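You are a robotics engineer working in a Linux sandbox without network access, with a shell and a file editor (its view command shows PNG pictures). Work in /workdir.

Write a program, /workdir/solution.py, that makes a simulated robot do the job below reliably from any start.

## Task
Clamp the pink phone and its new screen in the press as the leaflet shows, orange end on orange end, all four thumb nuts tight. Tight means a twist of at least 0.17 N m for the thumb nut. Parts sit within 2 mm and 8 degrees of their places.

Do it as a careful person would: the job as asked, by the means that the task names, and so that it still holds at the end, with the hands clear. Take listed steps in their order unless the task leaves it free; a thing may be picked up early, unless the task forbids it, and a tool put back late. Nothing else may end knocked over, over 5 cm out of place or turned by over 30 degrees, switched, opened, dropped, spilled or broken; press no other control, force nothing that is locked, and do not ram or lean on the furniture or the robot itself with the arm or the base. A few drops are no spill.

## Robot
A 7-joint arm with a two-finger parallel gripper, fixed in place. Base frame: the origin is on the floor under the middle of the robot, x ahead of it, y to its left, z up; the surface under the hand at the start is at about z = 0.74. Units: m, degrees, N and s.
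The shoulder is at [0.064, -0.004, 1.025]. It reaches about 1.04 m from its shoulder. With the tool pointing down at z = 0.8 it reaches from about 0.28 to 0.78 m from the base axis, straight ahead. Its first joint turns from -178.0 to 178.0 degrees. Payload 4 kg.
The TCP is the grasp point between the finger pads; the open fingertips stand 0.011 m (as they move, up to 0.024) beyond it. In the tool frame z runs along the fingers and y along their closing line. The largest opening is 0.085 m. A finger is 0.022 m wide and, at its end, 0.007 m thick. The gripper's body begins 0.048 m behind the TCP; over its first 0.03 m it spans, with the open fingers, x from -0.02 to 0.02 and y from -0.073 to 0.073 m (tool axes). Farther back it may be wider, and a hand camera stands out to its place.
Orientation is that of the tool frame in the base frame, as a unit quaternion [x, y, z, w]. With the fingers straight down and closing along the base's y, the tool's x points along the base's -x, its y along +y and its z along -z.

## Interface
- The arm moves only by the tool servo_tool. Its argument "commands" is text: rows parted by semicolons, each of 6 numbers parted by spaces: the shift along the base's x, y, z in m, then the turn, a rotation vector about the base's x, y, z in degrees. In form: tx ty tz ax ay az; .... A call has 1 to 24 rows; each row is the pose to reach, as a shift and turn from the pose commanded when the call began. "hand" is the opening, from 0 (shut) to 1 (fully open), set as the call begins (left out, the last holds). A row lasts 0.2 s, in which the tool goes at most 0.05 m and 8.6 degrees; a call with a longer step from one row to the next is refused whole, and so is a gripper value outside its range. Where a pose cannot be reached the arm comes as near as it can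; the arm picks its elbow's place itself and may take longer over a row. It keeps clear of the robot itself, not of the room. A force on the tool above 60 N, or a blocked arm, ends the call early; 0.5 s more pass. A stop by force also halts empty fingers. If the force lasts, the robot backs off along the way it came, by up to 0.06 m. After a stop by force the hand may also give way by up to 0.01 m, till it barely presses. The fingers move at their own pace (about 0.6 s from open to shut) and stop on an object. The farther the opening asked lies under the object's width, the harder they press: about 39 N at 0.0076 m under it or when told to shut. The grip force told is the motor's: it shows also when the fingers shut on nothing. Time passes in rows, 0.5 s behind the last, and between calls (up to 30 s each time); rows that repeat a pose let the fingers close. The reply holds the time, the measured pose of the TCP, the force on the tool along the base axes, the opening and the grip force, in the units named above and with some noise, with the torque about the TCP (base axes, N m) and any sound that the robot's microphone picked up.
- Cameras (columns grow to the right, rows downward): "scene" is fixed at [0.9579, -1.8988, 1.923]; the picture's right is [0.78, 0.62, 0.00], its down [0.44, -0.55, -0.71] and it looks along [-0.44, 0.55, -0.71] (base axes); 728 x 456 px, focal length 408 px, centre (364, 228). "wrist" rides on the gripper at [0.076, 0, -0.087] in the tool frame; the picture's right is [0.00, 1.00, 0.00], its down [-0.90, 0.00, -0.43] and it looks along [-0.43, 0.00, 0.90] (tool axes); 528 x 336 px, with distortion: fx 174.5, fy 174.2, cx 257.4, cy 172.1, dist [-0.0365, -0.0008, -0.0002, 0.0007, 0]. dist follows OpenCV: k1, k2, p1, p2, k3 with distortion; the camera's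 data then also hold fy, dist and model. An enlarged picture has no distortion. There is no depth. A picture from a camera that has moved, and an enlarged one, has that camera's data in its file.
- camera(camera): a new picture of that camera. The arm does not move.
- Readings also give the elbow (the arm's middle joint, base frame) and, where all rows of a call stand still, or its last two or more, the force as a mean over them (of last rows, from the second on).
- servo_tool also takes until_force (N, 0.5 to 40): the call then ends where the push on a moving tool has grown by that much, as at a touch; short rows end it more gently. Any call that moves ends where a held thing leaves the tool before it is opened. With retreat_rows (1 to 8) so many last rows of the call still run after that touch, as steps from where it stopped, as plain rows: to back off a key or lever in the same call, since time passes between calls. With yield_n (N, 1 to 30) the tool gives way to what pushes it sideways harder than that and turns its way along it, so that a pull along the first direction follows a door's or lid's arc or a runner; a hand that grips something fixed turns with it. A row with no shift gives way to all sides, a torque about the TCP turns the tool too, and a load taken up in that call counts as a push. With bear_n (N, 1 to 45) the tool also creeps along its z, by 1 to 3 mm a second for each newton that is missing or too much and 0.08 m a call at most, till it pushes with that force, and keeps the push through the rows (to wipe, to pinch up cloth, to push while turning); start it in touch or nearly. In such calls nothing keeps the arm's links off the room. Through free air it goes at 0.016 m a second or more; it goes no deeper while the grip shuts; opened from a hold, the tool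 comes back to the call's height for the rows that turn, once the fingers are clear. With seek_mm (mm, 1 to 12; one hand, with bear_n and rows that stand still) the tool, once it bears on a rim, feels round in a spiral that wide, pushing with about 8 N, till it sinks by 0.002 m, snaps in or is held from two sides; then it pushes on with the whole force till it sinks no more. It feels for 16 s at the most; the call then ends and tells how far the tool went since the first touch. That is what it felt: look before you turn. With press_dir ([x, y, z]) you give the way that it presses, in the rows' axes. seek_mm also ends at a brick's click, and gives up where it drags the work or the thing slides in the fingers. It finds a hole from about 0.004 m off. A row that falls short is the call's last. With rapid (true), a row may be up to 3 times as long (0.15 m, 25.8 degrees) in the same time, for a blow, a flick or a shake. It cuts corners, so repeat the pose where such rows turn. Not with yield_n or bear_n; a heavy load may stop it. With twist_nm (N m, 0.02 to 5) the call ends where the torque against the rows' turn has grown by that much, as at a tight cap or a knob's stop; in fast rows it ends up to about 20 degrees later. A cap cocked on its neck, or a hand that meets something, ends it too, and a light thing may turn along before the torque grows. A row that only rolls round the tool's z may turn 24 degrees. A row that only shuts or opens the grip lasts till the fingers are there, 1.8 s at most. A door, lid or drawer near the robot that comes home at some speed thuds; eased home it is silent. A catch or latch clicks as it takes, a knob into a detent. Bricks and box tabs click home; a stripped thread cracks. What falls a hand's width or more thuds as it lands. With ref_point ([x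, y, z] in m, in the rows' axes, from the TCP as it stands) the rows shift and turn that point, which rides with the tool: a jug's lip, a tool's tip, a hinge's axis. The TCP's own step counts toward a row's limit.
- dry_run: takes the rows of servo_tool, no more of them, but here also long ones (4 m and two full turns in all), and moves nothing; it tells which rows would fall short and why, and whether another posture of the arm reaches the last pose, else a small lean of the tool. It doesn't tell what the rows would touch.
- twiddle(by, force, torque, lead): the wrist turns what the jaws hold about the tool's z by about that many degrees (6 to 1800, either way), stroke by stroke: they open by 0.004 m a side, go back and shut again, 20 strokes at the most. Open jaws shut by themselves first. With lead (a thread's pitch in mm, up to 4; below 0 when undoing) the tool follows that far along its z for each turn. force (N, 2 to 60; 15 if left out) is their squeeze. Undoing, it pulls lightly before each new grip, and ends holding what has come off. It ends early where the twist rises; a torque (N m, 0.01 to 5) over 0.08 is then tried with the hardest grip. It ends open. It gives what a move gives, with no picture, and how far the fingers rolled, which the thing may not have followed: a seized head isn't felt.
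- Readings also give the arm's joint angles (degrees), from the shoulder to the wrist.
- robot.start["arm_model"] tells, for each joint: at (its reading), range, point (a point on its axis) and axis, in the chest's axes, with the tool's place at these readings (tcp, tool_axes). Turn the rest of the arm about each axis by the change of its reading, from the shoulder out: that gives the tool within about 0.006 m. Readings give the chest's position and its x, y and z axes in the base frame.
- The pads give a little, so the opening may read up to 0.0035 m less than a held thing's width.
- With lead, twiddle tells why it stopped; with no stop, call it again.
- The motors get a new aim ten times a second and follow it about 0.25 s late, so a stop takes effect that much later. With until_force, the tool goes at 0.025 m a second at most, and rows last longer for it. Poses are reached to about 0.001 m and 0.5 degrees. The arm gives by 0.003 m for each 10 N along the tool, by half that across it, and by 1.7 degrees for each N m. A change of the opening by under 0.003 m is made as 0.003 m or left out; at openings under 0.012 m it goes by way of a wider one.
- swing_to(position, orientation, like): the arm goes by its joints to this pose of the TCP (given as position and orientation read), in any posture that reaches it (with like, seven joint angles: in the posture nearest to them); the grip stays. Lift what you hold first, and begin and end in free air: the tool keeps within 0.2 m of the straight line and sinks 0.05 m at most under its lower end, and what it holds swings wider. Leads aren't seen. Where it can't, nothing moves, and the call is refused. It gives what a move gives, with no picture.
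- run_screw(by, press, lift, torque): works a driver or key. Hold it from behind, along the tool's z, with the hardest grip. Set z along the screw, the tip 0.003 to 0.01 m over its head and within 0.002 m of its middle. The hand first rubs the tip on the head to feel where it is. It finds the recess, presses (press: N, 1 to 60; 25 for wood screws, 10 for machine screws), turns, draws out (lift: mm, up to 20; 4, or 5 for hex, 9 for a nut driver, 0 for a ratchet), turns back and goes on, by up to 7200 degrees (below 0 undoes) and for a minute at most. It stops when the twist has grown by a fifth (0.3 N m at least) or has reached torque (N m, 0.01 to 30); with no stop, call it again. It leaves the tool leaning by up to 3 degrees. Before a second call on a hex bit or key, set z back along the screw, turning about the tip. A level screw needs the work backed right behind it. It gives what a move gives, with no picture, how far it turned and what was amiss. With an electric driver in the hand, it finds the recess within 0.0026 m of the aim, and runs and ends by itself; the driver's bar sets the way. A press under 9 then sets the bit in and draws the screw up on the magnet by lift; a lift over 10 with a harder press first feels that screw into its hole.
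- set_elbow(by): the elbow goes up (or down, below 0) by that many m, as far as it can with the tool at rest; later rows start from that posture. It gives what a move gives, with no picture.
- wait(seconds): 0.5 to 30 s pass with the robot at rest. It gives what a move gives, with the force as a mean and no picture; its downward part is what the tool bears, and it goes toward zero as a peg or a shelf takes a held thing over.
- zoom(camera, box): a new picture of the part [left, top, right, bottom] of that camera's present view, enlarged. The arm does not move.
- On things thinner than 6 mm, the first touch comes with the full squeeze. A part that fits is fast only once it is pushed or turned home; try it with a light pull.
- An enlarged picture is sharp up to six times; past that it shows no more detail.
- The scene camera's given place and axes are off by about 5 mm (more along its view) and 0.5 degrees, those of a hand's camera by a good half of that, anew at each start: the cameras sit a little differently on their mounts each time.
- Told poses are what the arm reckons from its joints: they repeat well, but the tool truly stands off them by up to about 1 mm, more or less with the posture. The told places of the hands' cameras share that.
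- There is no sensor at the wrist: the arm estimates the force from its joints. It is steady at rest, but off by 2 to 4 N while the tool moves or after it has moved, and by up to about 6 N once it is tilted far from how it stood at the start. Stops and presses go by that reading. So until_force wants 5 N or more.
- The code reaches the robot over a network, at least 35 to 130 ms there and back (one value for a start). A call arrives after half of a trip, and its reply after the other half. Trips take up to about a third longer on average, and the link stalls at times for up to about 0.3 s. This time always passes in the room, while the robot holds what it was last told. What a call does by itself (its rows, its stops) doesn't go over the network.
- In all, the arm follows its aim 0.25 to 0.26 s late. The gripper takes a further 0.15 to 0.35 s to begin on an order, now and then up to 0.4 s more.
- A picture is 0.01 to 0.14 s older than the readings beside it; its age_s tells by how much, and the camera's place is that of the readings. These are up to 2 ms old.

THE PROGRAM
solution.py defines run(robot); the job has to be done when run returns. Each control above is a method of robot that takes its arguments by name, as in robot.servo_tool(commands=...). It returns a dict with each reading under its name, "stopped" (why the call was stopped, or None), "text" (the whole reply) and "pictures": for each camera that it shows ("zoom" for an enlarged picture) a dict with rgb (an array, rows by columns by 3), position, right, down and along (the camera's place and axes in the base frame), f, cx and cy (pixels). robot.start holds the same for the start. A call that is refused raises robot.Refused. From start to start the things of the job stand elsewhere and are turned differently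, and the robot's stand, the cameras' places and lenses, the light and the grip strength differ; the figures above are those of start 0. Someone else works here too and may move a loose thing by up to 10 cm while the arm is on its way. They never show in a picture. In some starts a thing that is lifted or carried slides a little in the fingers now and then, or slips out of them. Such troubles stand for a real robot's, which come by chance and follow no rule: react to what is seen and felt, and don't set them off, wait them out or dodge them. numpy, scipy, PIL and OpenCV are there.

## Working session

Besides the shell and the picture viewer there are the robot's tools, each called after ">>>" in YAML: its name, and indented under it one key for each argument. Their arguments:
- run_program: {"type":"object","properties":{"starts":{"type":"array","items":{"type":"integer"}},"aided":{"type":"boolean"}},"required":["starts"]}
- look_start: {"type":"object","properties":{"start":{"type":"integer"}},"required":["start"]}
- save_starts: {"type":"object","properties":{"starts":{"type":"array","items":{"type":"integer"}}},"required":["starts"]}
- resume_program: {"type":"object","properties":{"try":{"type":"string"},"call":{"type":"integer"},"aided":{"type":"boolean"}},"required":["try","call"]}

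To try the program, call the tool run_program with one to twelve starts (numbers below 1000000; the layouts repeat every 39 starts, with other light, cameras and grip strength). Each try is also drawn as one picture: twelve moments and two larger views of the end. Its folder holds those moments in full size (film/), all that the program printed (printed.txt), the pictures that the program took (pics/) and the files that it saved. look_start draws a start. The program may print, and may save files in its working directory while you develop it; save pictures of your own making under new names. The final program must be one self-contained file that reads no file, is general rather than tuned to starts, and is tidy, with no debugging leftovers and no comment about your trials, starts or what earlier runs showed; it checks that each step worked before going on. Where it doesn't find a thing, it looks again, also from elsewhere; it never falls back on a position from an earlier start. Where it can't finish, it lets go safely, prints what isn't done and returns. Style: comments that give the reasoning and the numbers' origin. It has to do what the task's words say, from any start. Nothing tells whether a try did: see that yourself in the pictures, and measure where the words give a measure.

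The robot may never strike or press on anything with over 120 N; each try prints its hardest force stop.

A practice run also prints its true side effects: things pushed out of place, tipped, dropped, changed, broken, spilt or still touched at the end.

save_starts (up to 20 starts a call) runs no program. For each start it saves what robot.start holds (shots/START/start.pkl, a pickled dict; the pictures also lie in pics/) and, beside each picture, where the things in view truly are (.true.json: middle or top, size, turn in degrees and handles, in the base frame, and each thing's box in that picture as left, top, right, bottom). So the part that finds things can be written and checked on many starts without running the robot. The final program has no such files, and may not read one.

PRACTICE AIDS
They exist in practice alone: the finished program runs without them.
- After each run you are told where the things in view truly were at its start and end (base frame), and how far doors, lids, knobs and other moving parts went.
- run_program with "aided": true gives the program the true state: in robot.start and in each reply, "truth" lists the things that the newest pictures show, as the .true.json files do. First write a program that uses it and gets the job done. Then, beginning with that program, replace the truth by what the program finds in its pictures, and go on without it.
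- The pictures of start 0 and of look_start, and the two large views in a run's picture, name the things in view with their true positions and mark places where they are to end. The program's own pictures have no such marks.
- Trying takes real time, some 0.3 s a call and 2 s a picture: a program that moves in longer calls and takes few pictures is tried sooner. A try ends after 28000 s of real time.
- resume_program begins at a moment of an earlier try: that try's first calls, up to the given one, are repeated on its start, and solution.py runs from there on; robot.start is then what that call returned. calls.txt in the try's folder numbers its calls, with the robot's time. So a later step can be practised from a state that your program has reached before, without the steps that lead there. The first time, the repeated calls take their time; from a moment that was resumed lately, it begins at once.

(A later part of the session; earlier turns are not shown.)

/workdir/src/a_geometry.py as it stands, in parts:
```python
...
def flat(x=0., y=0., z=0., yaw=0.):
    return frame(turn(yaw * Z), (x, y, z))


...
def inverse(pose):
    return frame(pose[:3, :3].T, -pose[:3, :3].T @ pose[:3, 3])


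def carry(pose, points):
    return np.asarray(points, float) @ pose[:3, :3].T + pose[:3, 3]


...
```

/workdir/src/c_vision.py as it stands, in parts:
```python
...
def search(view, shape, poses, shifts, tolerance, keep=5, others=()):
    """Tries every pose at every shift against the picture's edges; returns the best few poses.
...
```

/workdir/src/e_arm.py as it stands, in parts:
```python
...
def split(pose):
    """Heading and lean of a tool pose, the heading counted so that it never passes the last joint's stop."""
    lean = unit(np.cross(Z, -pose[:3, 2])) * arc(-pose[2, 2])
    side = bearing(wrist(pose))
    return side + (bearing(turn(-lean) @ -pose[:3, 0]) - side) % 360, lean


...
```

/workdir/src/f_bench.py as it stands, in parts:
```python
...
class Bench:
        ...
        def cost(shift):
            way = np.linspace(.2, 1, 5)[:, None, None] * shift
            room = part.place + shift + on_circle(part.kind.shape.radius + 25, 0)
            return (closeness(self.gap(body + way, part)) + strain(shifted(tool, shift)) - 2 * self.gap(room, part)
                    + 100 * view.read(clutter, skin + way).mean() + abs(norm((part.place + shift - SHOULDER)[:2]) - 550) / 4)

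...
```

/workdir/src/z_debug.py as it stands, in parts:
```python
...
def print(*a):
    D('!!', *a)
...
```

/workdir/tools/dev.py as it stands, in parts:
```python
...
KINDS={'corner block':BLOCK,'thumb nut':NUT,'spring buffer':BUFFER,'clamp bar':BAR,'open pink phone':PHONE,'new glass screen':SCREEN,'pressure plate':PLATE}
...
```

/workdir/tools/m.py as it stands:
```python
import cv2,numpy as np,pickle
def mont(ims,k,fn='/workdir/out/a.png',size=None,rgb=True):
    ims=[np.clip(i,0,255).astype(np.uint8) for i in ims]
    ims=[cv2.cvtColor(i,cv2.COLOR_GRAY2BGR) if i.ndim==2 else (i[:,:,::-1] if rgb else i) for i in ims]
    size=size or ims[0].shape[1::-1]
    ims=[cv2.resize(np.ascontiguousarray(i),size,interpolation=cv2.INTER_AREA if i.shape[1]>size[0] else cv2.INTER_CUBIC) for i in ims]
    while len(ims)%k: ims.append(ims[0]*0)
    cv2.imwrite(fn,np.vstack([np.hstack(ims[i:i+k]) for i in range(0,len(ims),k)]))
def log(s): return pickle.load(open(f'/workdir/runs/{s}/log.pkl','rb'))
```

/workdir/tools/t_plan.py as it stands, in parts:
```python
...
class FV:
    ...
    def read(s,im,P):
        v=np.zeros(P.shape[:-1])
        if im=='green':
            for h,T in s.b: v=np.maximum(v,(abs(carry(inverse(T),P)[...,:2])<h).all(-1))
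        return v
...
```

>>> run_program:
  starts: [0,1,8,22,33,4,5,6,10,14,16,18]
  aided: true

```text
start 0: the program ran to its end; ended at 1183 s after 357 calls; force stops 0; side effects: none; picture: runs/020_start0/film.png
truly, at the start (base frame, m): corner block middle [0.369, 0.246, 0.749], turned -1.0 degrees; corner block middle [0.471, 0.237, 0.754], turned 59.0 degrees; corner block middle [0.313, 0.425, 0.749], turned 78.0 degrees; open pink phone middle [0.183, 0.532, 0.755], turned -42.0 degrees; new glass screen middle [0.247, 0.603, 0.753], turned -42.0 degrees; pressure plate middle [0.311, 0.673, 0.757], turned -42.0 degrees; clamp bar middle [0.638, 0.326, 0.756], turned -45.0 degrees; clamp bar middle [0.677, 0.364, 0.756], turned -45.0 degrees; spring buffer middle [0.459, 0.607, 0.745], turned -111.0 degrees; spring buffer middle [0.492, 0.545, 0.745], turned -46.0 degrees; spring buffer middle [0.493, 0.136, 0.745], turned 149.0 degrees; spring buffer middle [0.529, 0.516, 0.745], turned -103.0 degrees; thumb nut middle [0.369, 0.367, 0.747], turned 30.0 degrees; thumb nut middle [0.517, 0.288, 0.752], turned -63.0 degrees; thumb nut middle [0.413, 0.345, 0.747], turned -140.0 degrees; thumb nut middle [0.743, 0.395, 0.747], turned 108.0 degrees
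truly, at the end (base frame, m): corner block middle [0.411, 0.532, 0.764], turned 45.0 degrees; corner block middle [0.458, 0.395, 0.764], turned -136.0 degrees; corner block middle [0.366, 0.486, 0.764], turned 134.0 degrees; corner block middle [0.503, 0.44, 0.764], turned -47.0 degrees; pressure plate middle [0.435, 0.463, 0.774], turned -45.0 degrees; clamp bar middle [0.46, 0.438, 0.783], turned -135.0 degrees; clamp bar middle [0.409, 0.49, 0.783], turned 45.0 degrees; spring buffer middle [0.426, 0.405, 0.792], turned -109.0 degrees; spring buffer middle [0.376, 0.455, 0.792], turned -98.0 degrees; thumb nut middle [0.493, 0.471, 0.804], turned 138.0 degrees; thumb nut middle [0.443, 0.522, 0.804], turned 42.0 degrees; thumb nut middle [0.427, 0.404, 0.804], turned -23.0 degrees; thumb nut middle [0.376, 0.455, 0.804], turned -172.0 degrees; screen press base middle [0.435, 0.463, 0.772], turned -45.0 degrees; clamp parts board middle [0.592, 0.28, 0.746], turned -45.0 degrees; press leaflet middle [0.614, 0.643, 0.873], turned -45.0 degrees
cpu 34 mishaps 1 []

start 1: the program ran to its end; ended at 1241 s after 393 calls; force stops 0; side effects: none; picture: runs/020_start1/film.png
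truly, at the start (base frame, m): corner block middle [0.716, 0.216, 0.754], turned 93.0 degrees; corner block middle [0.641, 0.13, 0.752], turned -138.0 degrees; corner block middle [0.55, 0.06, 0.749], turned -108.0 degrees; corner block middle [0.524, 0.137, 0.754], turned 140.0 degrees; open pink phone middle [0.23, 0.492, 0.755], turned -48.0 degrees; new glass screen middle [0.301, 0.555, 0.753], turned -48.0 degrees; pressure plate middle [0.372, 0.618, 0.757], turned -48.0 degrees; clamp bar middle [0.656, 0.306, 0.756], turned -45.0 degrees; clamp bar middle [0.695, 0.345, 0.756], turned -45.0 degrees; spring buffer middle [0.346, 0.363, 0.745], turned 65.0 degrees; spring buffer middle [0.54, 0.534, 0.745], turned -167.0 degrees; spring buffer middle [0.591, 0.156, 0.75], turned 123.0 degrees; spring buffer middle [0.437, 0.288, 0.745], turned 169.0 degrees; thumb nut middle [0.41, 0.343, 0.747], turned 35.0 degrees; thumb nut middle [0.492, 0.204, 0.752], turned 55.0 degrees; thumb nut middle [0.622, 0.227, 0.752], turned -32.0 degrees
truly, at the end (base frame, m): corner block middle [0.447, 0.497, 0.764], turned 45.0 degrees; corner block middle [0.493, 0.36, 0.764], turned -135.0 degrees; corner block middle [0.539, 0.405, 0.764], turned -47.0 degrees; open pink phone middle [0.47, 0.429, 0.762], turned -45.0 degrees; new glass screen middle [0.47, 0.428, 0.767], turned -45.0 degrees; pressure plate middle [0.47, 0.428, 0.774], turned -45.0 degrees; clamp bar middle [0.496, 0.403, 0.783], turned 45.0 degrees; clamp bar middle [0.445, 0.454, 0.783], turned 45.0 degrees; spring buffer middle [0.462, 0.37, 0.792], turned -171.0 degrees; spring buffer middle [0.478, 0.486, 0.792], turned 173.0 degrees; thumb nut middle [0.529, 0.436, 0.804], turned 143.0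 degrees; thumb nut middle [0.478, 0.487, 0.804], turned 170.0 degrees; thumb nut middle [0.462, 0.369, 0.804], turned 78.0 degrees; thumb nut middle [0.411, 0.42, 0.804], turned -178.0 degrees; screen press base middle [0.47, 0.428, 0.772], turned -45.0 degrees; clamp parts board middle [0.61, 0.26, 0.746], turned -45.0 degrees
cpu 39 mishaps 6 []

start 8: the program ran to its end; ended at 1222 s after 374 calls; force stops 0; side effects: none; picture: runs/020_start8/film.png
truly, at the start (base frame, m): corner block middle [0.605, 0.339, 0.753], turned 46.0 degrees; corner block middle [0.784, 0.486, 0.749], turned -70.0 degrees; corner block middle [0.422, 0.207, 0.749], turned 128.0 degrees; corner block middle [0.479, 0.287, 0.749], turned -103.0 degrees; open pink phone middle [0.253, 0.465, 0.755], turned -49.0 degrees; new glass screen middle [0.325, 0.527, 0.753], turned -49.0 degrees; pressure plate middle [0.397, 0.589, 0.757], turned -49.0 degrees; clamp bar middle [0.691, 0.27, 0.756], turned -45.0 degrees; clamp bar middle [0.73, 0.309, 0.756], turned -45.0 degrees; spring buffer middle [0.357, 0.389, 0.745], turned -126.0 degrees; spring buffer middle [0.501, 0.187, 0.75], turned 107.0 degrees; thumb nut middle [0.659, 0.395, 0.75], turned -127.0 degrees; thumb nut middle [0.594, 0.031, 0.747], turned -9.0 degrees; thumb nut middle [0.539, 0.07, 0.747], turned -10.0 degrees; small battery middle [0.707, 0.021, 0.756], turned -45.0 degrees
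truly, at the end (base frame, m): corner block middle [0.482, 0.461, 0.764], turned 46.0 degrees; corner block middle [0.529, 0.324, 0.764], turned -134.0 degrees; corner block middle [0.437, 0.416, 0.764], turned 137.0 degrees; corner block middle [0.574, 0.37, 0.764], turned -46.0 degrees; open pink phone middle [0.506, 0.394, 0.762], turned -45.0 degrees; new glass screen middle [0.506, 0.393, 0.767], turned -45.0 degrees; pressure plate middle [0.505, 0.393, 0.774], turned -45.0 degrees; clamp bar middle [0.532, 0.368, 0.783], turned 45.0 degrees; clamp bar middle [0.48, 0.418, 0.783], turned 45.0 degrees; spring buffer middle [0.498, 0.334, 0.792], turned -6.0 degrees; thumb nut middle [0.447, 0.385, 0.804], turned 103.0 degrees; thumb nut middle [0.564, 0.401, 0.804], turned 100.0 degrees; thumb nut middle [0.498, 0.334, 0.804], turned 42.0 degrees; screen press base middle [0.505, 0.393, 0.772], turned -45.0 degrees; clamp parts board middle [0.646, 0.224, 0.746], turned -45.0 degrees; screen parts board middle [0.325, 0.527, 0.746], turned -49.0 degrees
cpu 36 mishaps 3 []

start 22: the program ran to its end; ended at 1175 s after 337 calls; force stops 0; side effects: none; picture: runs/020_start22/film.png
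truly, at the start (base frame, m): corner block middle [0.558, 0.154, 0.754], turned 79.0 degrees; corner block middle [0.601, 0.316, 0.754], turned 147.0 degrees; corner block middle [0.497, 0.117, 0.754], turned -14.0 degrees; open pink phone middle [0.226, 0.432, 0.755], turned -54.0 degrees; new glass screen middle [0.302, 0.488, 0.753], turned -54.0 degrees; pressure plate middle [0.379, 0.544, 0.757], turned -54.0 degrees; clamp bar middle [0.656, 0.235, 0.756], turned -45.0 degrees; clamp bar middle [0.695, 0.274, 0.756], turned -45.0 degrees; spring buffer middle [0.507, 0.457, 0.745], turned -175.0 degrees; spring buffer middle [0.379, 0.287, 0.745], turned 145.0 degrees; spring buffer middle [0.539, 0.421, 0.745], turned -77.0 degrees; spring buffer middle [0.583, 0.37, 0.745], turned -146.0 degrees; thumb nut middle [0.405, 0.14, 0.747], turned -68.0 degrees; thumb nut middle [0.601, 0.05, 0.752], turned 31.0 degrees; thumb nut middle [0.551, 0.011, 0.747], turned 3.0 degrees; thumb nut middle [0.59, 0.222, 0.752], turned 172.0 degrees
truly, at the end (base frame, m): corner block middle [0.539, 0.334, 0.764], turned -45.0 degrees; corner block middle [0.494, 0.288, 0.764], turned -135.0 degrees; corner block middle [0.447, 0.426, 0.764], turned 46.0 degrees; open pink phone middle [0.471, 0.357, 0.762], turned -45.0 degrees; new glass screen middle [0.47, 0.356, 0.767], turned -45.0 degrees; pressure plate middle [0.47, 0.356, 0.774], turned -45.0 degrees; clamp bar middle [0.496, 0.331, 0.783], turned 45.0 degrees; clamp bar middle [0.446, 0.382, 0.783], turned -135.0 degrees; spring buffer middle [0.463, 0.299, 0.792], turned -172.0 degrees; thumb nut middle [0.529, 0.365, 0.804], turned 35.0 degrees; thumb nut middle [0.463, 0.298, 0.804], turned 142.0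 degrees; thumb nut middle [0.412, 0.349, 0.804], turned 115.0 degrees; thumb nut middle [0.478, 0.416, 0.804], turned -81.0 degrees; screen press base middle [0.47, 0.357, 0.772], turned -45.0 degrees; clamp parts board middle [0.61, 0.189, 0.746], turned -45.0 degrees; screen parts board middle [0.303, 0.488, 0.746], turned -54.0 degrees
cpu 32 mishaps 0 []

start 33: the program ran to its end; ended at 1217 s after 341 calls; force stops 0; side effects: none; picture: runs/020_start33/film.png
truly, at the start (base frame, m): corner block middle [0.3, 0.401, 0.754], turned 50.0 degrees; corner block middle [0.055, 0.485, 0.749], turned 86.0 degrees; corner block middle [0.088, 0.533, 0.749], turned -62.0 degrees; corner block middle [0.371, 0.441, 0.754], turned 65.0 degrees; open pink phone middle [-0.026, 0.677, 0.755], turned -54.0 degrees; new glass screen middle [0.051, 0.733, 0.753], turned -54.0 degrees; pressure plate middle [0.128, 0.789, 0.757], turned -54.0 degrees; clamp bar middle [0.409, 0.482, 0.756], turned -45.0 degrees; clamp bar middle [0.447, 0.521, 0.756], turned -45.0 degrees; thumb nut middle [0.156, 0.52, 0.747], turned -153.0 degrees; thumb nut middle [0.391, 0.597, 0.752], turned -122.0 degrees; thumb nut middle [0.139, 0.458, 0.747], turned -137.0 degrees; board cleaner bottle middle [-0.398, 0.681, 1.034], turned 45.0 degrees; screen parts board middle [0.051, 0.733, 0.746], turned -54.0 degrees; screen press base middle [0.222, 0.605, 0.772], turned -45.0 degrees
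truly, at the end (base frame, m): corner block middle [0.246, 0.536, 0.764], turned -135.0 degrees; corner block middle [0.154, 0.628, 0.764], turned 135.0 degrees; corner block middle [0.291, 0.581, 0.764], turned -46.0 degrees; open pink phone middle [0.223, 0.605, 0.762], turned -45.0 degrees; new glass screen middle [0.223, 0.604, 0.767], turned -45.0 degrees; pressure plate middle [0.223, 0.605, 0.774], turned -45.0 degrees; clamp bar middle [0.197, 0.63, 0.783], turned 45.0 degrees; clamp bar middle [0.248, 0.579, 0.783], turned -135.0 degrees; spring buffer middle [0.215, 0.546, 0.792], turned 129.0 degrees; thumb nut middle [0.281, 0.612, 0.804], turned -40.0 degrees; thumb nut middle [0.231, 0.663, 0.804], turned -7.0 degrees; thumb nut middle [0.215, 0.546, 0.804], turned 82.0 degrees; thumb nut middle [0.164, 0.597, 0.804], turned -29.0 degrees; screen press base middle [0.223, 0.604, 0.772], turned -45.0 degrees; clamp parts board middle [0.363, 0.436, 0.746], turned -45.0 degrees; screen parts board middle [0.051, 0.733, 0.746], turned -54.0 degrees
cpu 32 mishaps 0 []

start 4: the program ran to its end; ended at 739 s after 340 calls; force stops 1, the hardest at 63 N; side effects: none; picture: runs/020_start4/film.png
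truly, at the start (base frame, m): corner block middle [0.469, 0.453, 0.754], turned -42.0 degrees; corner block middle [0.395, 0.247, 0.752], turned 24.0 degrees; corner block middle [0.329, 0.299, 0.749], turned 170.0 degrees; open pink phone middle [0.129, 0.572, 0.755], turned -45.0 degrees; new glass screen middle [0.197, 0.639, 0.753], turned -45.0 degrees; pressure plate middle [0.264, 0.706, 0.757], turned -45.0 degrees; clamp bar middle [0.55, 0.412, 0.756], turned -45.0 degrees; clamp bar middle [0.589, 0.451, 0.756], turned -45.0 degrees; thumb nut middle [0.252, 0.432, 0.747], turned -135.0 degrees; thumb nut middle [0.308, 0.388, 0.747], turned 126.0 degrees; thumb nut middle [0.468, 0.603, 0.747], turned 119.0 degrees; thumb nut middle [0.537, 0.294, 0.752], turned -60.0 degrees; board cleaner bottle middle [-0.257, 0.61, 1.034], turned 45.0 degrees
truly, at the end (base frame, m): corner block middle [0.432, 0.51, 0.764], turned -46.0 degrees; corner block middle [0.294, 0.554, 0.764], turned 136.0 degrees; corner block middle [0.339, 0.6, 0.764], turned 47.0 degrees; corner block middle [0.388, 0.464, 0.764], turned -131.0 degrees; open pink phone middle [0.363, 0.533, 0.762], turned -44.0 degrees; new glass screen middle [0.362, 0.532, 0.767], turned -44.0 degrees; pressure plate middle [0.363, 0.532, 0.774], turned -44.0 degrees; clamp bar middle [0.39, 0.508, 0.783], turned 46.0 degrees; clamp bar middle [0.338, 0.557, 0.783], turned 46.0 degrees; spring buffer middle [0.37, 0.591, 0.792], turned 23.0 degrees; spring buffer middle [0.356, 0.474, 0.792], turned -52.0 degrees; spring buffer middle [0.422, 0.541, 0.792], turned 74.0 degrees; spring buffer middle [0.305, 0.523, 0.792], turned 64.0 degrees; thumb nut middle [0.252, 0.432, 0.747], turned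 -135.0 degrees; thumb nut middle [0.305, 0.523, 0.809], turned 120.0 degrees; thumb nut middle [0.537, 0.294, 0.752], turned -60.0 degrees
cpu 35 mishaps 10 ['[338] !! Not done: thumb nut, thumb nut, thumb nut']

start 5: the program ran to its end; ended at 1224 s after 357 calls; force stops 0; side effects: none; picture: runs/020_start5/film.png
truly, at the start (base frame, m): corner block middle [0.391, 0.361, 0.749], turned -152.0 degrees; corner block middle [0.56, 0.256, 0.754], turned 128.0 degrees; corner block middle [0.613, 0.096, 0.754], turned -125.0 degrees; corner block middle [0.61, 0.002, 0.749], turned 105.0 degrees; open pink phone middle [0.272, 0.431, 0.755], turned -39.0 degrees; new glass screen middle [0.331, 0.505, 0.753], turned -39.0 degrees; pressure plate middle [0.39, 0.58, 0.757], turned -39.0 degrees; clamp bar middle [0.691, 0.27, 0.756], turned -45.0 degrees; clamp bar middle [0.73, 0.309, 0.756], turned -45.0 degrees; spring buffer middle [0.48, 0.147, 0.745], turned -110.0 degrees; spring buffer middle [0.61, 0.299, 0.75], turned 76.0 degrees; spring buffer middle [0.619, 0.457, 0.745], turned 59.0 degrees; thumb nut middle [0.438, 0.274, 0.747], turned -115.0 degrees; thumb nut middle [0.788, 0.233, 0.752], turned 110.0 degrees; thumb nut middle [0.546, 0.089, 0.747], turned 120.0 degrees; thumb nut middle [0.616, 0.241, 0.752], turned 23.0 degrees
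truly, at the end (base frame, m): corner block middle [0.482, 0.461, 0.764], turned 47.0 degrees; corner block middle [0.529, 0.324, 0.764], turned -135.0 degrees; corner block middle [0.574, 0.369, 0.764], turned -45.0 degrees; open pink phone middle [0.506, 0.393, 0.762], turned -45.0 degrees; new glass screen middle [0.506, 0.393, 0.767], turned -45.0 degrees; pressure plate middle [0.506, 0.392, 0.774], turned -45.0 degrees; clamp bar middle [0.531, 0.367, 0.783], turned 45.0 degrees; clamp bar middle [0.48, 0.419, 0.783], turned 45.0 degrees; spring buffer middle [0.498, 0.334, 0.792], turned -110.0 degrees; spring buffer middle [0.513, 0.451, 0.792], turned 37.0 degrees; thumb nut middle [0.564, 0.401, 0.804], turned -8.0 degrees; thumb nut middle [0.498, 0.334, 0.804], turned -144.0 degrees; thumb nut middle [0.447, 0.385, 0.804], turned -122.0 degrees; thumb nut middle [0.513, 0.451, 0.804], turned 134.0 degrees; screen press base middle [0.506, 0.393, 0.772], turned -45.0 degrees; clamp parts board middle [0.645, 0.224, 0.746], turned -45.0 degrees
cpu 36 mishaps 2 []

start 6: the program ran to its end; ended at 1175 s after 353 calls; force stops 0; side effects: none; picture: runs/020_start6/film.png
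truly, at the start (base frame, m): corner block middle [0.533, 0.466, 0.749], turned -74.0 degrees; corner block middle [0.756, 0.36, 0.749], turned 97.0 degrees; corner block middle [0.33, 0.248, 0.749], turned -112.0 degrees; corner block middle [0.674, 0.204, 0.754], turned -128.0 degrees; open pink phone middle [0.172, 0.451, 0.755], turned -44.0 degrees; new glass screen middle [0.238, 0.52, 0.753], turned -44.0 degrees; clamp bar middle [0.621, 0.27, 0.756], turned -45.0 degrees; clamp bar middle [0.66, 0.309, 0.756], turned -45.0 degrees; spring buffer middle [0.483, 0.147, 0.75], turned 8.0 degrees; spring buffer middle [0.701, 0.234, 0.75], turned 82.0 degrees; spring buffer middle [0.562, 0.333, 0.75], turned 104.0 degrees; thumb nut middle [0.349, 0.31, 0.747], turned 70.0 degrees; thumb nut middle [0.522, 0.051, 0.747], turned 159.0 degrees; thumb nut middle [0.295, 0.282, 0.747], turned 119.0 degrees; small battery middle [0.636, 0.021, 0.756], turned -45.0 degrees; rumble motor middle [0.686, -0.028, 0.749], turned -45.0 degrees
truly, at the end (base frame, m): corner block middle [0.503, 0.369, 0.764], turned -47.0 degrees; corner block middle [0.366, 0.416, 0.764], turned 135.0 degrees; corner block middle [0.458, 0.324, 0.764], turned -135.0 degrees; open pink phone middle [0.435, 0.393, 0.762], turned -45.0 degrees; new glass screen middle [0.434, 0.393, 0.767], turned -45.0 degrees; pressure plate middle [0.435, 0.393, 0.774], turned -45.0 degrees; clamp bar middle [0.409, 0.418, 0.783], turned 45.0 degrees; clamp bar middle [0.46, 0.367, 0.783], turned -135.0 degrees; spring buffer middle [0.428, 0.334, 0.792], turned 109.0 degrees; thumb nut middle [0.376, 0.385, 0.804], turned -172.0 degrees; thumb nut middle [0.442, 0.451, 0.804], turned 180.0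 degrees; thumb nut middle [0.427, 0.334, 0.804], turned -101.0 degrees; thumb nut middle [0.493, 0.4, 0.804], turned -127.0 degrees; screen press base middle [0.435, 0.393, 0.772], turned -45.0 degrees; clamp parts board middle [0.575, 0.224, 0.746], turned -45.0 degrees; press leaflet middle [0.614, 0.572, 0.873], turned -45.0 degrees
cpu 36 mishaps 2 []

start 10: the program ran to its end; ended at 1261 s after 342 calls; force stops 0; side effects: none; picture: runs/020_start10/film.png
truly, at the start (base frame, m): corner block middle [0.287, 0.405, 0.749], turned -176.0 degrees; corner block middle [0.305, 0.107, 0.752], turned -38.0 degrees; corner block middle [0.33, 0.194, 0.749], turned 13.0 degrees; corner block middle [0.718, 0.016, 0.749], turned 116.0 degrees; open pink phone middle [0.379, 0.477, 0.755], turned -83.0 degrees; new glass screen middle [0.473, 0.488, 0.753], turned -83.0 degrees; pressure plate middle [0.567, 0.499, 0.757], turned -83.0 degrees; clamp bar middle [0.53, 0.052, 0.756], turned -90.0 degrees; clamp bar middle [0.585, 0.052, 0.756], turned -90.0 degrees; spring buffer middle [0.322, 0.316, 0.745], turned 3.0 degrees; spring buffer middle [0.278, -0.094, 0.745], turned -75.0 degrees; thumb nut middle [0.376, 0.322, 0.747], turned 42.0 degrees; thumb nut middle [0.379, 0.119, 0.752], turned 20.0 degrees; thumb nut middle [0.503, -0.041, 0.752], turned -117.0 degrees; thumb nut middle [0.386, 0.198, 0.747], turned -34.0 degrees; screen parts board middle [0.473, 0.488, 0.746], turned -83.0 degrees
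truly, at the end (base frame, m): corner block middle [0.453, 0.205, 0.764], turned -180.0 degrees; corner block middle [0.517, 0.335, 0.764], turned 1.0 degrees; corner block middle [0.454, 0.335, 0.764], turned 90.0 degrees; corner block middle [0.517, 0.205, 0.764], turned -91.0 degrees; pressure plate middle [0.486, 0.27, 0.774], turned -90.0 degrees; clamp bar middle [0.486, 0.234, 0.783], turned 180.0 degrees; clamp bar middle [0.485, 0.306, 0.783], turned 180.0 degrees; spring buffer middle [0.438, 0.235, 0.792], turned -77.0 degrees; thumb nut middle [0.532, 0.306, 0.804], turned 151.0 degrees; thumb nut middle [0.438, 0.306, 0.804], turned 154.0 degrees; thumb nut middle [0.438, 0.234, 0.804], turned -1.0 degrees; thumb nut middle [0.532, 0.234, 0.804], turned 85.0 degrees; screen press base middle [0.485, 0.27, 0.772], turned -90.0 degrees; clamp parts board middle [0.465, 0.052, 0.746], turned -90.0 degrees; press leaflet middle [0.739, 0.27, 0.873], turned -90.0 degrees; screen parts board middle [0.473, 0.488, 0.746], turned -83.0 degrees
cpu 34 mishaps 0 []

start 14: the program ran to its end; ended at 119 s after 70 calls; force stops 0; side effects: none; picture: runs/020_start14/film.png
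truly, at the start (base frame, m): corner block middle [0.549, 0.066, 0.754], turned 160.0 degrees; corner block middle [0.286, 0.319, 0.749], turned -110.0 degrees; corner block middle [0.516, 0.026, 0.749], turned -73.0 degrees; corner block middle [0.515, 0.11, 0.754], turned -13.0 degrees; open pink phone middle [0.208, 0.427, 0.755], turned -46.0 degrees; new glass screen middle [0.277, 0.492, 0.753], turned -46.0 degrees; pressure plate middle [0.346, 0.558, 0.757], turned -46.0 degrees; clamp bar middle [0.656, 0.235, 0.756], turned -45.0 degrees; clamp bar middle [0.695, 0.274, 0.756], turned -45.0 degrees; spring buffer middle [0.311, 0.257, 0.745], turned 44.0 degrees; spring buffer middle [0.789, 0.305, 0.745], turned 12.0 degrees; spring buffer middle [0.568, 0.159, 0.75], turned 65.0 degrees; spring buffer middle [0.584, 0.098, 0.75], turned -9.0 degrees; thumb nut middle [0.617, 0.152, 0.752], turned 104.0 degrees; thumb nut middle [0.348, 0.324, 0.747], turned 164.0 degrees; thumb nut middle [0.513, 0.201, 0.752], turned -101.0 degrees
truly, at the end (base frame, m): corner block middle [0.549, 0.066, 0.754], turned 160.0 degrees; corner block middle [0.539, 0.334, 0.764], turned -45.0 degrees; corner block middle [0.516, 0.026, 0.749], turned -73.0 degrees; corner block middle [0.533, 0.16, 0.754], turned -14.0 degrees; open pink phone middle [0.208, 0.427, 0.755], turned -46.0 degrees; new glass screen middle [0.277, 0.492, 0.753], turned -46.0 degrees; pressure plate middle [0.346, 0.558, 0.757], turned -46.0 degrees; clamp bar middle [0.656, 0.235, 0.756], turned -45.0 degrees; clamp bar middle [0.695, 0.274, 0.756], turned -45.0 degrees; spring buffer middle [0.311, 0.257, 0.745], turned 44.0 degrees; spring buffer middle [0.568, 0.159, 0.75], turned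 65.0 degrees; spring buffer middle [0.584, 0.098, 0.75], turned -9.0 degrees; thumb nut middle [0.617, 0.152, 0.752], turned 104.0 degrees; thumb nut middle [0.348, 0.324, 0.747], turned 164.0 degrees; thumb nut middle [0.513, 0.201, 0.752], turned -101.0 degrees; clamp parts board middle [0.61, 0.189, 0.746], turned -45.0 degrees
cpu 18 mishaps 2 []

start 16: the program ran to its end; ended at 1196 s after 366 calls; force stops 0; side effects: none; picture: runs/020_start16/film.png
truly, at the start (base frame, m): corner block middle [0.59, 0.231, 0.754], turned -86.0 degrees; corner block middle [0.614, 0.317, 0.754], turned -91.0 degrees; corner block middle [0.318, 0.292, 0.749], turned 41.0 degrees; corner block middle [0.736, 0.171, 0.754], turned 36.0 degrees; open pink phone middle [0.235, 0.425, 0.755], turned -42.0 degrees; new glass screen middle [0.298, 0.496, 0.753], turned -42.0 degrees; pressure plate middle [0.361, 0.567, 0.757], turned -42.0 degrees; clamp bar middle [0.656, 0.235, 0.756], turned -45.0 degrees; clamp bar middle [0.695, 0.274, 0.756], turned -45.0 degrees; spring buffer middle [0.548, -0.012, 0.745], turned 154.0 degrees; spring buffer middle [0.369, 0.239, 0.745], turned 125.0 degrees; spring buffer middle [0.554, 0.256, 0.75], turned -168.0 degrees; thumb nut middle [0.624, 0.163, 0.752], turned -156.0 degrees; thumb nut middle [0.815, 0.313, 0.747], turned -141.0 degrees; thumb nut middle [0.501, 0.045, 0.747], turned -83.0 degrees; thumb nut middle [0.508, 0.476, 0.747], turned 10.0 degrees
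truly, at the end (base frame, m): corner block middle [0.539, 0.334, 0.764], turned -46.0 degrees; corner block middle [0.447, 0.426, 0.764], turned 46.0 degrees; corner block middle [0.493, 0.289, 0.764], turned -135.0 degrees; open pink phone middle [0.471, 0.358, 0.762], turned -45.0 degrees; new glass screen middle [0.47, 0.357, 0.767], turned -45.0 degrees; pressure plate middle [0.47, 0.358, 0.774], turned -45.0 degrees; clamp bar middle [0.444, 0.382, 0.783], turned -135.0 degrees; clamp bar middle [0.497, 0.332, 0.783], turned 45.0 degrees; spring buffer middle [0.462, 0.299, 0.792], turned 39.0 degrees; thumb nut middle [0.529, 0.365, 0.804], turned -48.0 degrees; thumb nut middle [0.462, 0.299, 0.804], turned -62.0 degrees; thumb nut middle [0.411, 0.35, 0.804], turned 23.0 degrees; thumb nut middle [0.478, 0.416, 0.804], turned 119.0 degrees; screen press base middle [0.47, 0.357, 0.772], turned -45.0 degrees; clamp parts board middle [0.61, 0.189, 0.746], turned -45.0 degrees; press leaflet middle [0.658, 0.536, 0.873], turned -45.0 degrees
cpu 34 mishaps 3 []

start 18: the program ran to its end; ended at 1317 s after 384 calls; force stops 0; side effects: none; picture: runs/020_start18/film.png
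truly, at the start (base frame, m): corner block middle [0.357, 0.303, 0.749], turned -153.0 degrees; corner block middle [0.464, 0.242, 0.749], turned 34.0 degrees; corner block middle [0.745, 0.195, 0.754], turned -44.0 degrees; corner block middle [0.381, 0.263, 0.749], turned -68.0 degrees; open pink phone middle [0.246, 0.438, 0.755], turned -47.0 degrees; new glass screen middle [0.315, 0.503, 0.753], turned -47.0 degrees; pressure plate middle [0.384, 0.569, 0.757], turned -47.0 degrees; clamp bar middle [0.691, 0.27, 0.756], turned -45.0 degrees; clamp bar middle [0.73, 0.309, 0.756], turned -45.0 degrees; spring buffer middle [0.493, 0.121, 0.745], turned -97.0 degrees; thumb nut middle [0.818, 0.275, 0.749], turned -23.0 degrees; thumb nut middle [0.613, 0.456, 0.747], turned 101.0 degrees; thumb nut middle [0.418, 0.333, 0.747], turned -161.0 degrees; screen parts board middle [0.315, 0.503, 0.746], turned -47.0 degrees; screen press base middle [0.505, 0.393, 0.772], turned -45.0 degrees; board cleaner bottle middle [-0.115, 0.469, 1.034], turned 45.0 degrees
truly, at the end (base frame, m): corner block middle [0.529, 0.324, 0.764], turned -135.0 degrees; corner block middle [0.574, 0.369, 0.764], turned -47.0 degrees; corner block middle [0.482, 0.461, 0.764], turned 46.0 degrees; corner block middle [0.437, 0.416, 0.764], turned 135.0 degrees; open pink phone middle [0.506, 0.393, 0.762], turned -45.0 degrees; new glass screen middle [0.506, 0.393, 0.767], turned -45.0 degrees; pressure plate middle [0.506, 0.393, 0.774], turned -45.0 degrees; clamp bar middle [0.48, 0.418, 0.783], turned -135.0 degrees; clamp bar middle [0.531, 0.368, 0.783], turned 45.0 degrees; spring buffer middle [0.498, 0.334, 0.792], turned 47.0 degrees; thumb nut middle [0.513,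 0.451, 0.804], turned 92.0 degrees; thumb nut middle [0.564, 0.4, 0.804], turned -140.0 degrees; thumb nut middle [0.447, 0.385, 0.804], turned -38.0 degrees; thumb nut middle [0.498, 0.334, 0.804], turned -110.0 degrees; screen press base middle [0.505, 0.393, 0.772], turned -45.0 degrees; clamp parts board middle [0.645, 0.224, 0.746], turned -45.0 degrees
cpu 36 mishaps 4 []
```

```bash
cd /workdir
for s in 0 1 8 5 6 16 18; do echo "== $s: $(grep -E '!!|SOUND' runs/020_start$s/dev.txt | sed 's/!! Trying again://' | cut -c1-70 | tr '\n' ' ')"; done; echo; tail -12 runs/020_start14/dev.txt | cut -c1-220; echo; grep -n -E '!!|SOUND|stopped' runs/020_start4/dev.txt | cut -c1-150 | head -24
```

```text
== 0: [292]  the thumb nut has to be taken anew. 
== 1: [184]  stopped in row 7: the held thing left the tool; the commanded p [184] !! The clamp bar has slipped out. [198]  the fingers missed the clamp bar. [241]  the fingers missed the buffer. [244]  the buffer is not where it was. [331]  the thumb nut has to be taken anew. 
== 8: [86]  the corner block could not be gripped where it lay. [167]  stopped in row 4: the held thing left the tool; the commanded p [167] !! The pressure plate has slipped out. 
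== 5: [88]  the fingers missed the corner block. [91]  the corner block is not where it was. 
== 6: [52]  the fingers missed the corner block. [55]  the corner block is not where it was. 
== 16: [251]  the fingers missed the buffer. [254]  the buffer is not where it was. [345]  the thumb nut has to be taken anew. 
== 18: [237]  the fingers missed the buffer. [247]  the fingers missed the buffer. [309]  the fingers missed the thumb nut. [341]  the thumb nut has to be taken anew. 

  File "solution.py", line 1645, in g
    r = f(*a, **k); after(r, *a, **k); return r
  File "solution.py", line 1327, in locate
    found = close_fit(views, kind, part.pose, part.tumbled)
  File "solution.py", line 597, in close_fit
    poses, doubt = [frame(way, near[:3, 3]) for way in attitudes(kind, tumbled)], (5, 5, 4, 12, 12, 12)
                                                       ~~~~~~~~~^^^^^^^^^^^^^^^
  File "solution.py", line 573, in attitudes
    return [turn(yaw * Z) @ lean for lean in leans + sides * tumbled for yaw in range(0, 360, 10)]
                                                     ~~~~~~^~~~~~~~~
TypeError: can't multiply sequence by non-int of type 'numpy.bool'


8:[56]   stopped servo_tool stopped in row 2: it sank and bears again, or is held from two sides; the commanded pose is now the measured one
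103:[274]   stopped twiddle the twist at the wrist rose to the torque asked for
112:[291]   stopped servo_tool stopped in row 2: the held thing left the tool; the commanded pose is now the measured one
113:[291] !! Trying again: stopped in row 2: the held thing left the tool; the commanded pose is now the measured one.
114:[291] !! The thumb nut has slipped out.
116:[298] !! Trying again: the thumb nut is not where it was.
118:[304] !! Trying again: the thumb nut is not where it was.
121:[319] !! Trying again: the thumb nut could not be gripped where it lay.
123:[326] !! Trying again: the arm fell short.
124:[330] !! Trying again: the arm fell short.
125:[333]   stopped servo_tool stopped in row 2: the force on the tool passed its limit at 63 N (the readings are from after the stop); the commanded 
126:[333] !! Trying again: stopped in row 2: the force on the tool passed its limit at 63 N (the readings are from after the stop); the commanded pose
127:[338] !! Trying again: the arm fell short.
128:[338] !! Not done: thumb nut, thumb nut, thumb nut
```

```bash
cd /workdir && sed -n '106,122p' runs/020_start4/dev.txt | cut -c1-210; python3 - <<'E'
import pickle,numpy as np,cv2
L=pickle.load(open('runs/020_start4/log.pkl','rb'))
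ims=[]
for i in range(284,340):
    n,k,o=L[i]
    if isinstance(o,str): continue
    if n=='zoom':
        if i<312: print(i,[(t['centre'],t['tilt']) for t in o['truth'] if t['name']=='thumb nut' and abs(t['centre'][0]-.38)<.12 and t['centre'][1]>.45])
        if len(ims)<6 and i>286: ims.append(cv2.putText(cv2.resize(o['pictures']['zoom']['rgb'],(440,280)),str(i),(5,20),0,.7,(255,255,0),2))
    elif i>319 or 288<i<293: print(i,n,len(k.get('commands','').split(';')),o['position'],o['contact_force'],end=' | ')
cv2.imwrite('out/a.png',np.vstack([np.hstack(ims[i:i+3]) for i in (0,3)])[...,::-1])
E
```

```text
[279]  locate thumb nut 1 0.95 raw z 1.72 tilt 4.36 err [0.3 0.6 0.2] tilt 0/0
[281]  locate thumb nut 2 0.88 raw z 0.73 tilt 0.58 err [0.4 0.5 0.2] tilt 0/0
[284]  took thumb nut lean 8 pitch 0 [-0.05 -0.   21.99] 24.10 18.90 [56 70 -7 37 13 68 42]
[286]  hand kept [ 0.31  0.38 -0.27] [ 0.4 -0.1  0. ] 0.54 7 | slid [ 1.29  0.54 -1.61] [0.7 0.9 0.2] 0.58 12 err [ 1.9  1.  -1.6] tilt 1/8
[287]  press [0.08 0.41 0.09] -0.07 0.78
[289]  set_in False [-0.22  0.55  8.83] [ 0.07 -0.36  0.14] F [-1.7, -0.7, 0.5]
[291]   stopped servo_tool stopped in row 2: the held thing left the tool; the commanded pose is now the measured one
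[291] !! Trying again: stopped in row 2: the held thing left the tool; the commanded pose is now the measured one.
[291] !! The thumb nut has slipped out.
[295] stock [(bnut,93,-8,-150),(bnut,89,293,-50),(bnut,54,-33,-52)] mats 731 leaf [[-179, 164, 241, 164], [475, 156, 577, 159]]
[298] !! Trying again: the thumb nut is not where it was.
[301] stock [(bnut,93,-8,-150),(bnut,89,293,-50),(bnut,52,-96,43)] mats 731 leaf [[-179, 164, 241, 164], [475, 156, 577, 159]]
[304] !! Trying again: the thumb nut is not where it was.
[307] stock [(bnut,93,-8,-150),(bnut,89,293,-50),(bnut,49,-85,-41)] mats 731 leaf [[-179, 164, 241, 164], [475, 156, 577, 159]]
[310]  locate thumb nut 1 0.56 raw z 0.00 tilt 86.14 err [-21.9  46.  -55.1] tilt 86/0
[319] !! Trying again: the thumb nut could not be gripped where it lay.
[322] stock [(bnut,93,-8,-150),(bnut,89,293,-50),(bnut,53,-346,-204)] mats 731 leaf [[-179, 164, 241, 164], [475, 156, 577, 159]]
286 [([0.423, 0.542, 0.804], 0), ([0.305, 0.526, 0.822], 8)]
287 [([0.423, 0.542, 0.804], 0), ([0.305, 0.526, 0.822], 8)]
289 servo_tool 15 [0.3051, 0.5267, 0.8335] [-1.7, -0.7, 0.5] | 290 servo_tool 2 [0.306, 0.5243, 0.8351] [0.4, -0.6, -14.5] | 291 servo_tool 2 [0.3047, 0.5287, 0.8523] [-0.8, -0.7, 1.1] | 292 servo_tool 1 [0.3045, 0.5289, 0.8527] [-1.2, -1.1, 0.6] | 295 [([0.422, 0.541, 0.804], 0), ([0.305, 0.523, 0.809], 0)]
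298 [([0.422, 0.541, 0.804], 0), ([0.305, 0.523, 0.809], 0)]
301 [([0.422, 0.541, 0.804], 0), ([0.305, 0.523, 0.809], 0)]
304 [([0.422, 0.541, 0.804], 0), ([0.305, 0.523, 0.809], 0)]
307 [([0.422, 0.541, 0.804], 0), ([0.305, 0.523, 0.809], 0)]
310 [([0.422, 0.541, 0.804], 0), ([0.305, 0.523, 0.809], 0)]
320 servo_tool 2 [0.2059, 0.6033, 0.8] [-2.1, 0.1, 0.2] | 321 servo_tool 11 [0.1926, 0.5337, 0.9768] [-1.2, -0.2, 0.4] | 323 servo_tool 2 [0.1927, 0.5338, 0.9767] [-1.2, -0.2, 0.4] | 324 servo_tool 8 [-0.0323, 0.5574, 0.8635] [5.1, -1.8, 4.4] | 325 servo_tool 2 [-0.0311, 0.5577, 0.8635] [11.3, -8.0, 6.0] | 326 servo_tool 2 [-0.0318, 0.5574, 0.8634] [15.3, -12.3, 7.6] | 327 servo_tool 2 [-0.0319, 0.5573, 0.8634] [15.2, -12.2, 7.6] | 328 servo_tool 3 [-0.0313, 0.5572, 0.8637] [19.9, -14.0, 8.0] | 329 servo_tool 2 [-0.031, 0.5533, 0.8655] [23.4, -12.7, 11.3] | 330 servo_tool 2 [-0.0289, 0.5525, 0.8662] [30.6, -24.4, -1.8] | 331 servo_tool 2 [-0.0289, 0.5525, 0.8662] [30.7, -24.5, -1.6] | 332 servo_tool 3 [-0.0288, 0.5543, 0.8654] [35.6, -35.7, -14.2] | 333 servo_tool 2 [-0.0291, 0.5543, 0.8678] [0.8, -0.5, 1.7] | 334 servo_tool 2 [-0.0277, 0.5531, 0.8891] [-0.2, -0.2, -0.4] | 335 servo_tool 2 [-0.0293, 0.5539, 0.8905] [-0.1, -0.7, 1.2] | 336 servo_tool 3 [-0.0321, 0.5583, 0.8637] [5.9, -3.4, 2.3] | 337 servo_tool 2 [-0.0309, 0.5578, 0.864] [11.3, -6.4, 5.9] | 338 servo_tool 2 [-0.031, 0.5581, 0.8638] [15.5, -7.8, 7.4] | 339 servo_tool 3 [-0.0294, 0.552, 0.9093] [16.5, -13.1, -9.5] | 
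```

View /workdir/out/a.png

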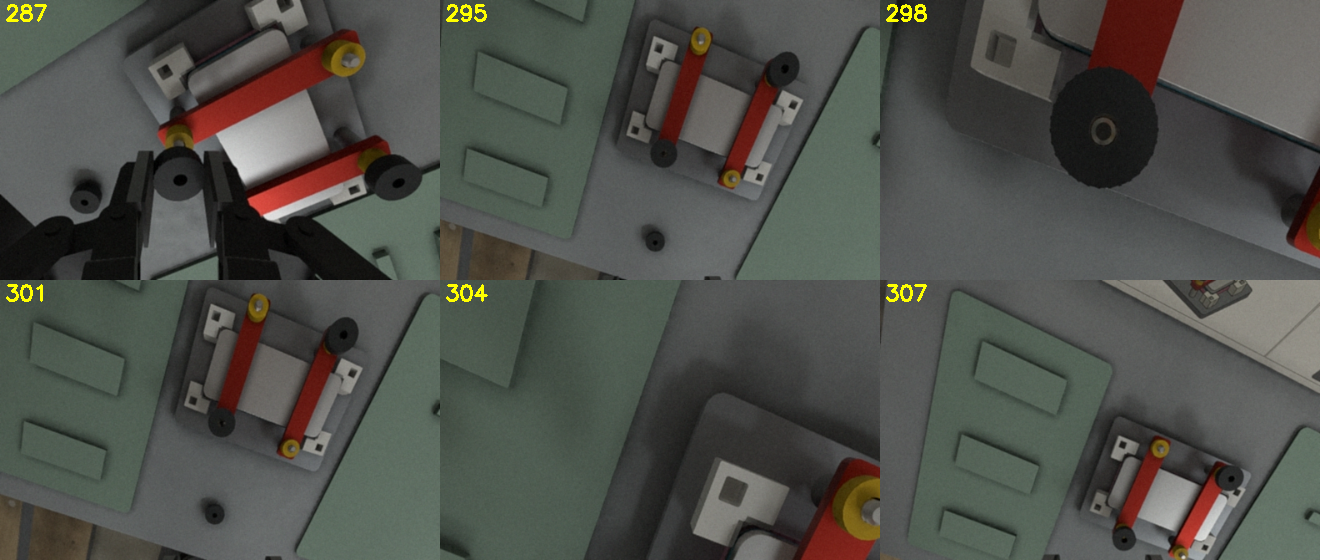

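```bash
cd /workdir && python3 - <<'E'
import glob,re,numpy as np,collections
S=collections.defaultdict(list); nut=[]; roll=[]
for f in glob.glob('runs/020_*/dev.txt'):
    L=open(f).read().split('\n'); kind=None
    for i,l in enumerate(L):
        m=re.search(r'locate (\D+) (\d) ([\d.]+)',l)
        if m: S[m[1],m[2]].append(float(m[3]))
        m=re.search(r'took (\D+) lean (\d+) pitch (\d+) \[.*?\] ([\d.]+)',l)
        if m:
            kind=m[1]
            if abs(int(m[2])-int(m[3]))>2:
                h=[x for x in L[i+1:i+3] if 'hand' in x]
                if h: roll.append((kind[-5:],m[2],m[3],m[4],h[0].split('tilt')[-1].strip()))
        m=re.search(r'set_in \w+ \[\s*(\S+)\s+(\S+)\s+(\S+)\s*\]',l)
        if m and kind=='thumb nut': nut.append(float(m[3]))
for k in sorted(S): print(k[0][-6:],k[1],len(S[k]),np.sort(S[k])[:4],end='; ')
print('\nnut short',np.percentile(nut,[0,10,50,90,100])); print(' '.join('/'.join(r[:4])+':'+r[4] for r in roll))
E
python3 -c "
import cv2,numpy as np
a=cv2.imread('/workdir/shots/4/pics/000_scene.png'); b=cv2.imread('/workdir/shots/10/pics/000_scene.png'); cv2.imwrite('/workdir/out/a.png',np.hstack([a,b]))"
```

```text
buffer 1 48 [0.92 0.93 0.98 0.98]; buffer 2 51 [0.63 0.64 0.75 0.76]; mp bar 1 24 [0.96 0.96 0.96 0.96]; mp bar 2 24 [0.76 0.83 0.84 0.85];  block 1 49 [0.82 0.83 0.83 0.85];  block 2 48 [0.69 0.71 0.73 0.74]; phone 1 11 [0.97 0.98 0.98 0.98]; phone 2 11 [0.82 0.89 0.91 0.92];  plate 1 12 [0.97 0.97 0.97 0.97];  plate 2 12 [0.79 0.82 0.85 0.87]; screen 1 11 [0.98 0.98 0.99 0.99]; screen 2 11 [0.87 0.88 0.89 0.9 ]; mb nut 1 48 [0.56 0.85 0.85 0.86]; mb nut 2 54 [0.69 0.7  0.72 0.73]; 
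nut short [5.23  5.547 5.815 6.168 8.83 ]
block/4/0/23.20:1/2 p bar/4/0/18.40:0/4 uffer/6/30/15.90:1/0 b nut/8/0/24.30:0/5 uffer/11/20/15.70:1/1 block/4/0/23.10:0/0 b nut/8/0/23.70:0/1 block/14/0/23.10:0/1 block/14/0/22.70:1/1 uffer/6/10/16.00:4/4 b nut/8/0/24.10:1/8 block/24/0/23.20:0/1 p bar/4/0/18.40:1/2 b nut/30/0/23.60:1/1 block/17/0/22.90:0/1 p bar/4/0/18.00:0/2
```

View /workdir/out/a.png

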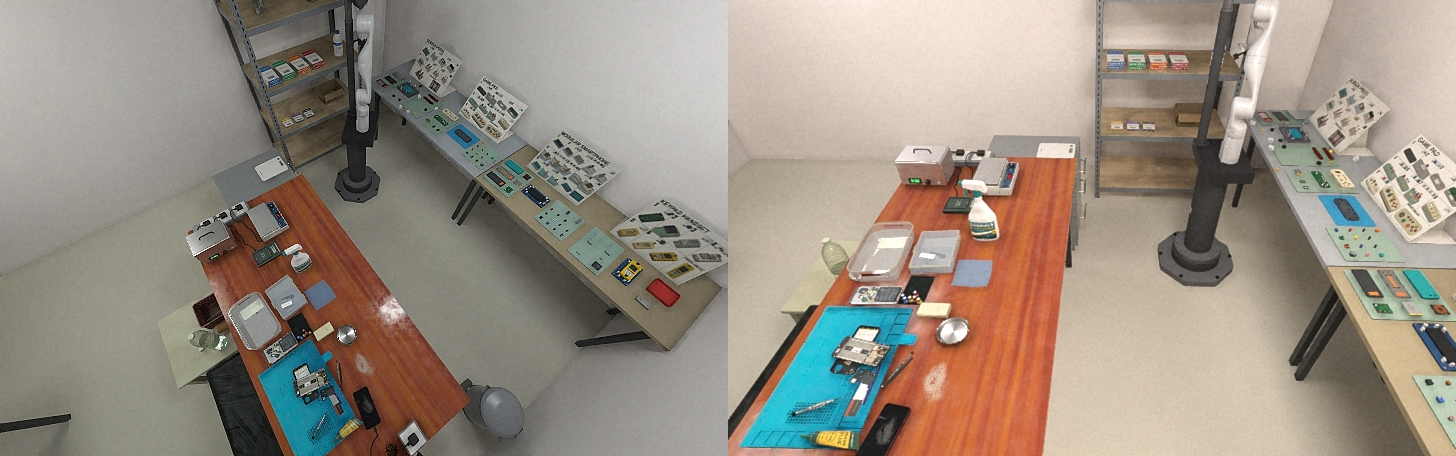

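```bash
cd /workdir
python3 - <<'E'
exec(open('/workdir/tools/dev.py').read())
P=[];TT=[]
for f in glob.glob('runs/020_*/log.pkl')+glob.glob('runs/013_start[239]/log.pkl'):
    L=pickle.load(open(f,'rb')); T={}
    for n,k,o in L[:45]:
        if not isinstance(o,str):
            for t in o.get('truth') or []: T[t['name'],tuple(np.round(t['centre'],2))]=t
    pr=[t for t in T.values() if t['name']=='screen press base'][0]; F=inverse(flat(*np.multiply(pr['centre'],1000),pr['yaw']))
    P+=[carry(F,np.multiply(t['centre'],1000))[:2] for t in T.values() if t['name'] in KINDS]
    TT+=[carry(F,np.multiply(o['position'],1000))[:2] for n,k,o in L[4:300] if not isinstance(o,str)]
    for i,(n,k,o) in enumerate(L):
        if not isinstance(o,str) and 'left the tool' in (o.get('stopped') or '') and 'start4' not in f:
            print(f[5:16],i,carry(F,np.multiply(L[i-1][2]['position'],1000)).round(),carry(F,np.multiply(o['position'],1000)).round(),len(k['commands'].split(';')),o['time_s']-L[i-1][2]['time_s'])
P=np.array(P); TT=np.array(TT); print(P.min(0),P.max(0),TT.min(0),TT.max(0))
print(set((t['name'],tuple(carry(F,np.multiply(t['centre'],1000)).round()[:2].tolist()),tuple(t['size'][:2])) for t in T.values() if 'board' in t['name'] and 'parts' in t['name']))
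E
```

```text
Traceback (most recent call last):
  File "<stdin>", line 8, in <module>
IndexError: list index out of range
```

```bash
cd /workdir && python3 - <<'E'
exec(open('/workdir/tools/dev.py').read())
P=[];TT=[]
for f in glob.glob('runs/020_*/log.pkl')+glob.glob('runs/013_start[239]/log.pkl'):
    L=pickle.load(open(f,'rb')); T={}
    for n,k,o in L[:50]:
        if not isinstance(o,str):
            for t in o.get('truth') or []: T[t['name'],tuple(np.round(t['centre'],2))]=t
    pr=[t for t in T.values() if t['name']=='screen press base']
    if not pr: print(f,'none'); continue
    pr=pr[0]; F=inverse(flat(*np.multiply(pr['centre'],1000),pr['yaw']))
    P+=[carry(F,np.multiply(t['centre'],1000))[:2] for t in T.values() if t['name'] in KINDS]
    TT+=[carry(F,np.multiply(o['position'],1000))[:2] for n,k,o in L[4:300] if not isinstance(o,str)]
    for i,(n,k,o) in enumerate(L):
        if not isinstance(o,str) and 'left the tool' in (o.get('stopped') or '') and 'start4' not in f:
            print(f[5:16],i,carry(F,np.multiply(L[i-1][2]['position'],1000)).round(),carry(F,np.multiply(o['position'],1000)).round(),len(k['commands'].split(';')),o['time_s']-L[i-1][2]['time_s'])
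P=np.array(P); TT=np.array(TT); print(P.min(0),P.max(0),TT.min(0),TT.max(0))
E
```

```text
runs/020_start5/log.pkl noneTraceback (most recent call last):
  File "<stdin>", line 12, in <module>
KeyError: 'position'
```

```bash
cd /workdir && python3 - <<'E'
exec(open('/workdir/tools/dev.py').read())
P=[];TT=[]
for f in glob.glob('runs/020_*/log.pkl')+glob.glob('runs/013_start[239]/log.pkl'):
    L=pickle.load(open(f,'rb')); T={}
    for n,k,o in L[:50]:
        if not isinstance(o,str):
            for t in o.get('truth') or []: T[t['name'],tuple(np.round(t['centre'],2))]=t
    pr=[t for t in T.values() if t['name']=='screen press base']
    if not pr: continue
    pr=pr[0]; F=inverse(flat(*np.multiply(pr['centre'],1000),pr['yaw']))
    P+=[carry(F,np.multiply(t['centre'],1000))[:2] for t in T.values() if t['name'] in KINDS]
    M=[(i,k,o) for i,(n,k,o) in enumerate(L) if not isinstance(o,str) and 'position' in o]
    TT+=[carry(F,np.multiply(o['position'],1000))[:2] for i,k,o in M[4:200]]
    for (_,_,b),(i,k,o) in zip(M,M[1:]):
        if 'left the tool' in (o.get('stopped') or '') and 'start4' not in f:
            print(f[5:16],i,carry(F,np.multiply(b['position'],1000)).round(),carry(F,np.multiply(o['position'],1000)).round(),len(k['commands'].split(';')),o['time_s']-b['time_s'])
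P=np.array(P); TT=np.array(TT); print(len(P),P.min(0),P.max(0),TT.min(0),TT.max(0))
E
```

```text
020_start8/ 167 [-215.   62.    1.] [-150.   44.   63.] 9 1.3999999999999773
153 [-234.05 -207.  ] [364.   263.04] [-303.91 -278.81] [440.6 255.9]
```

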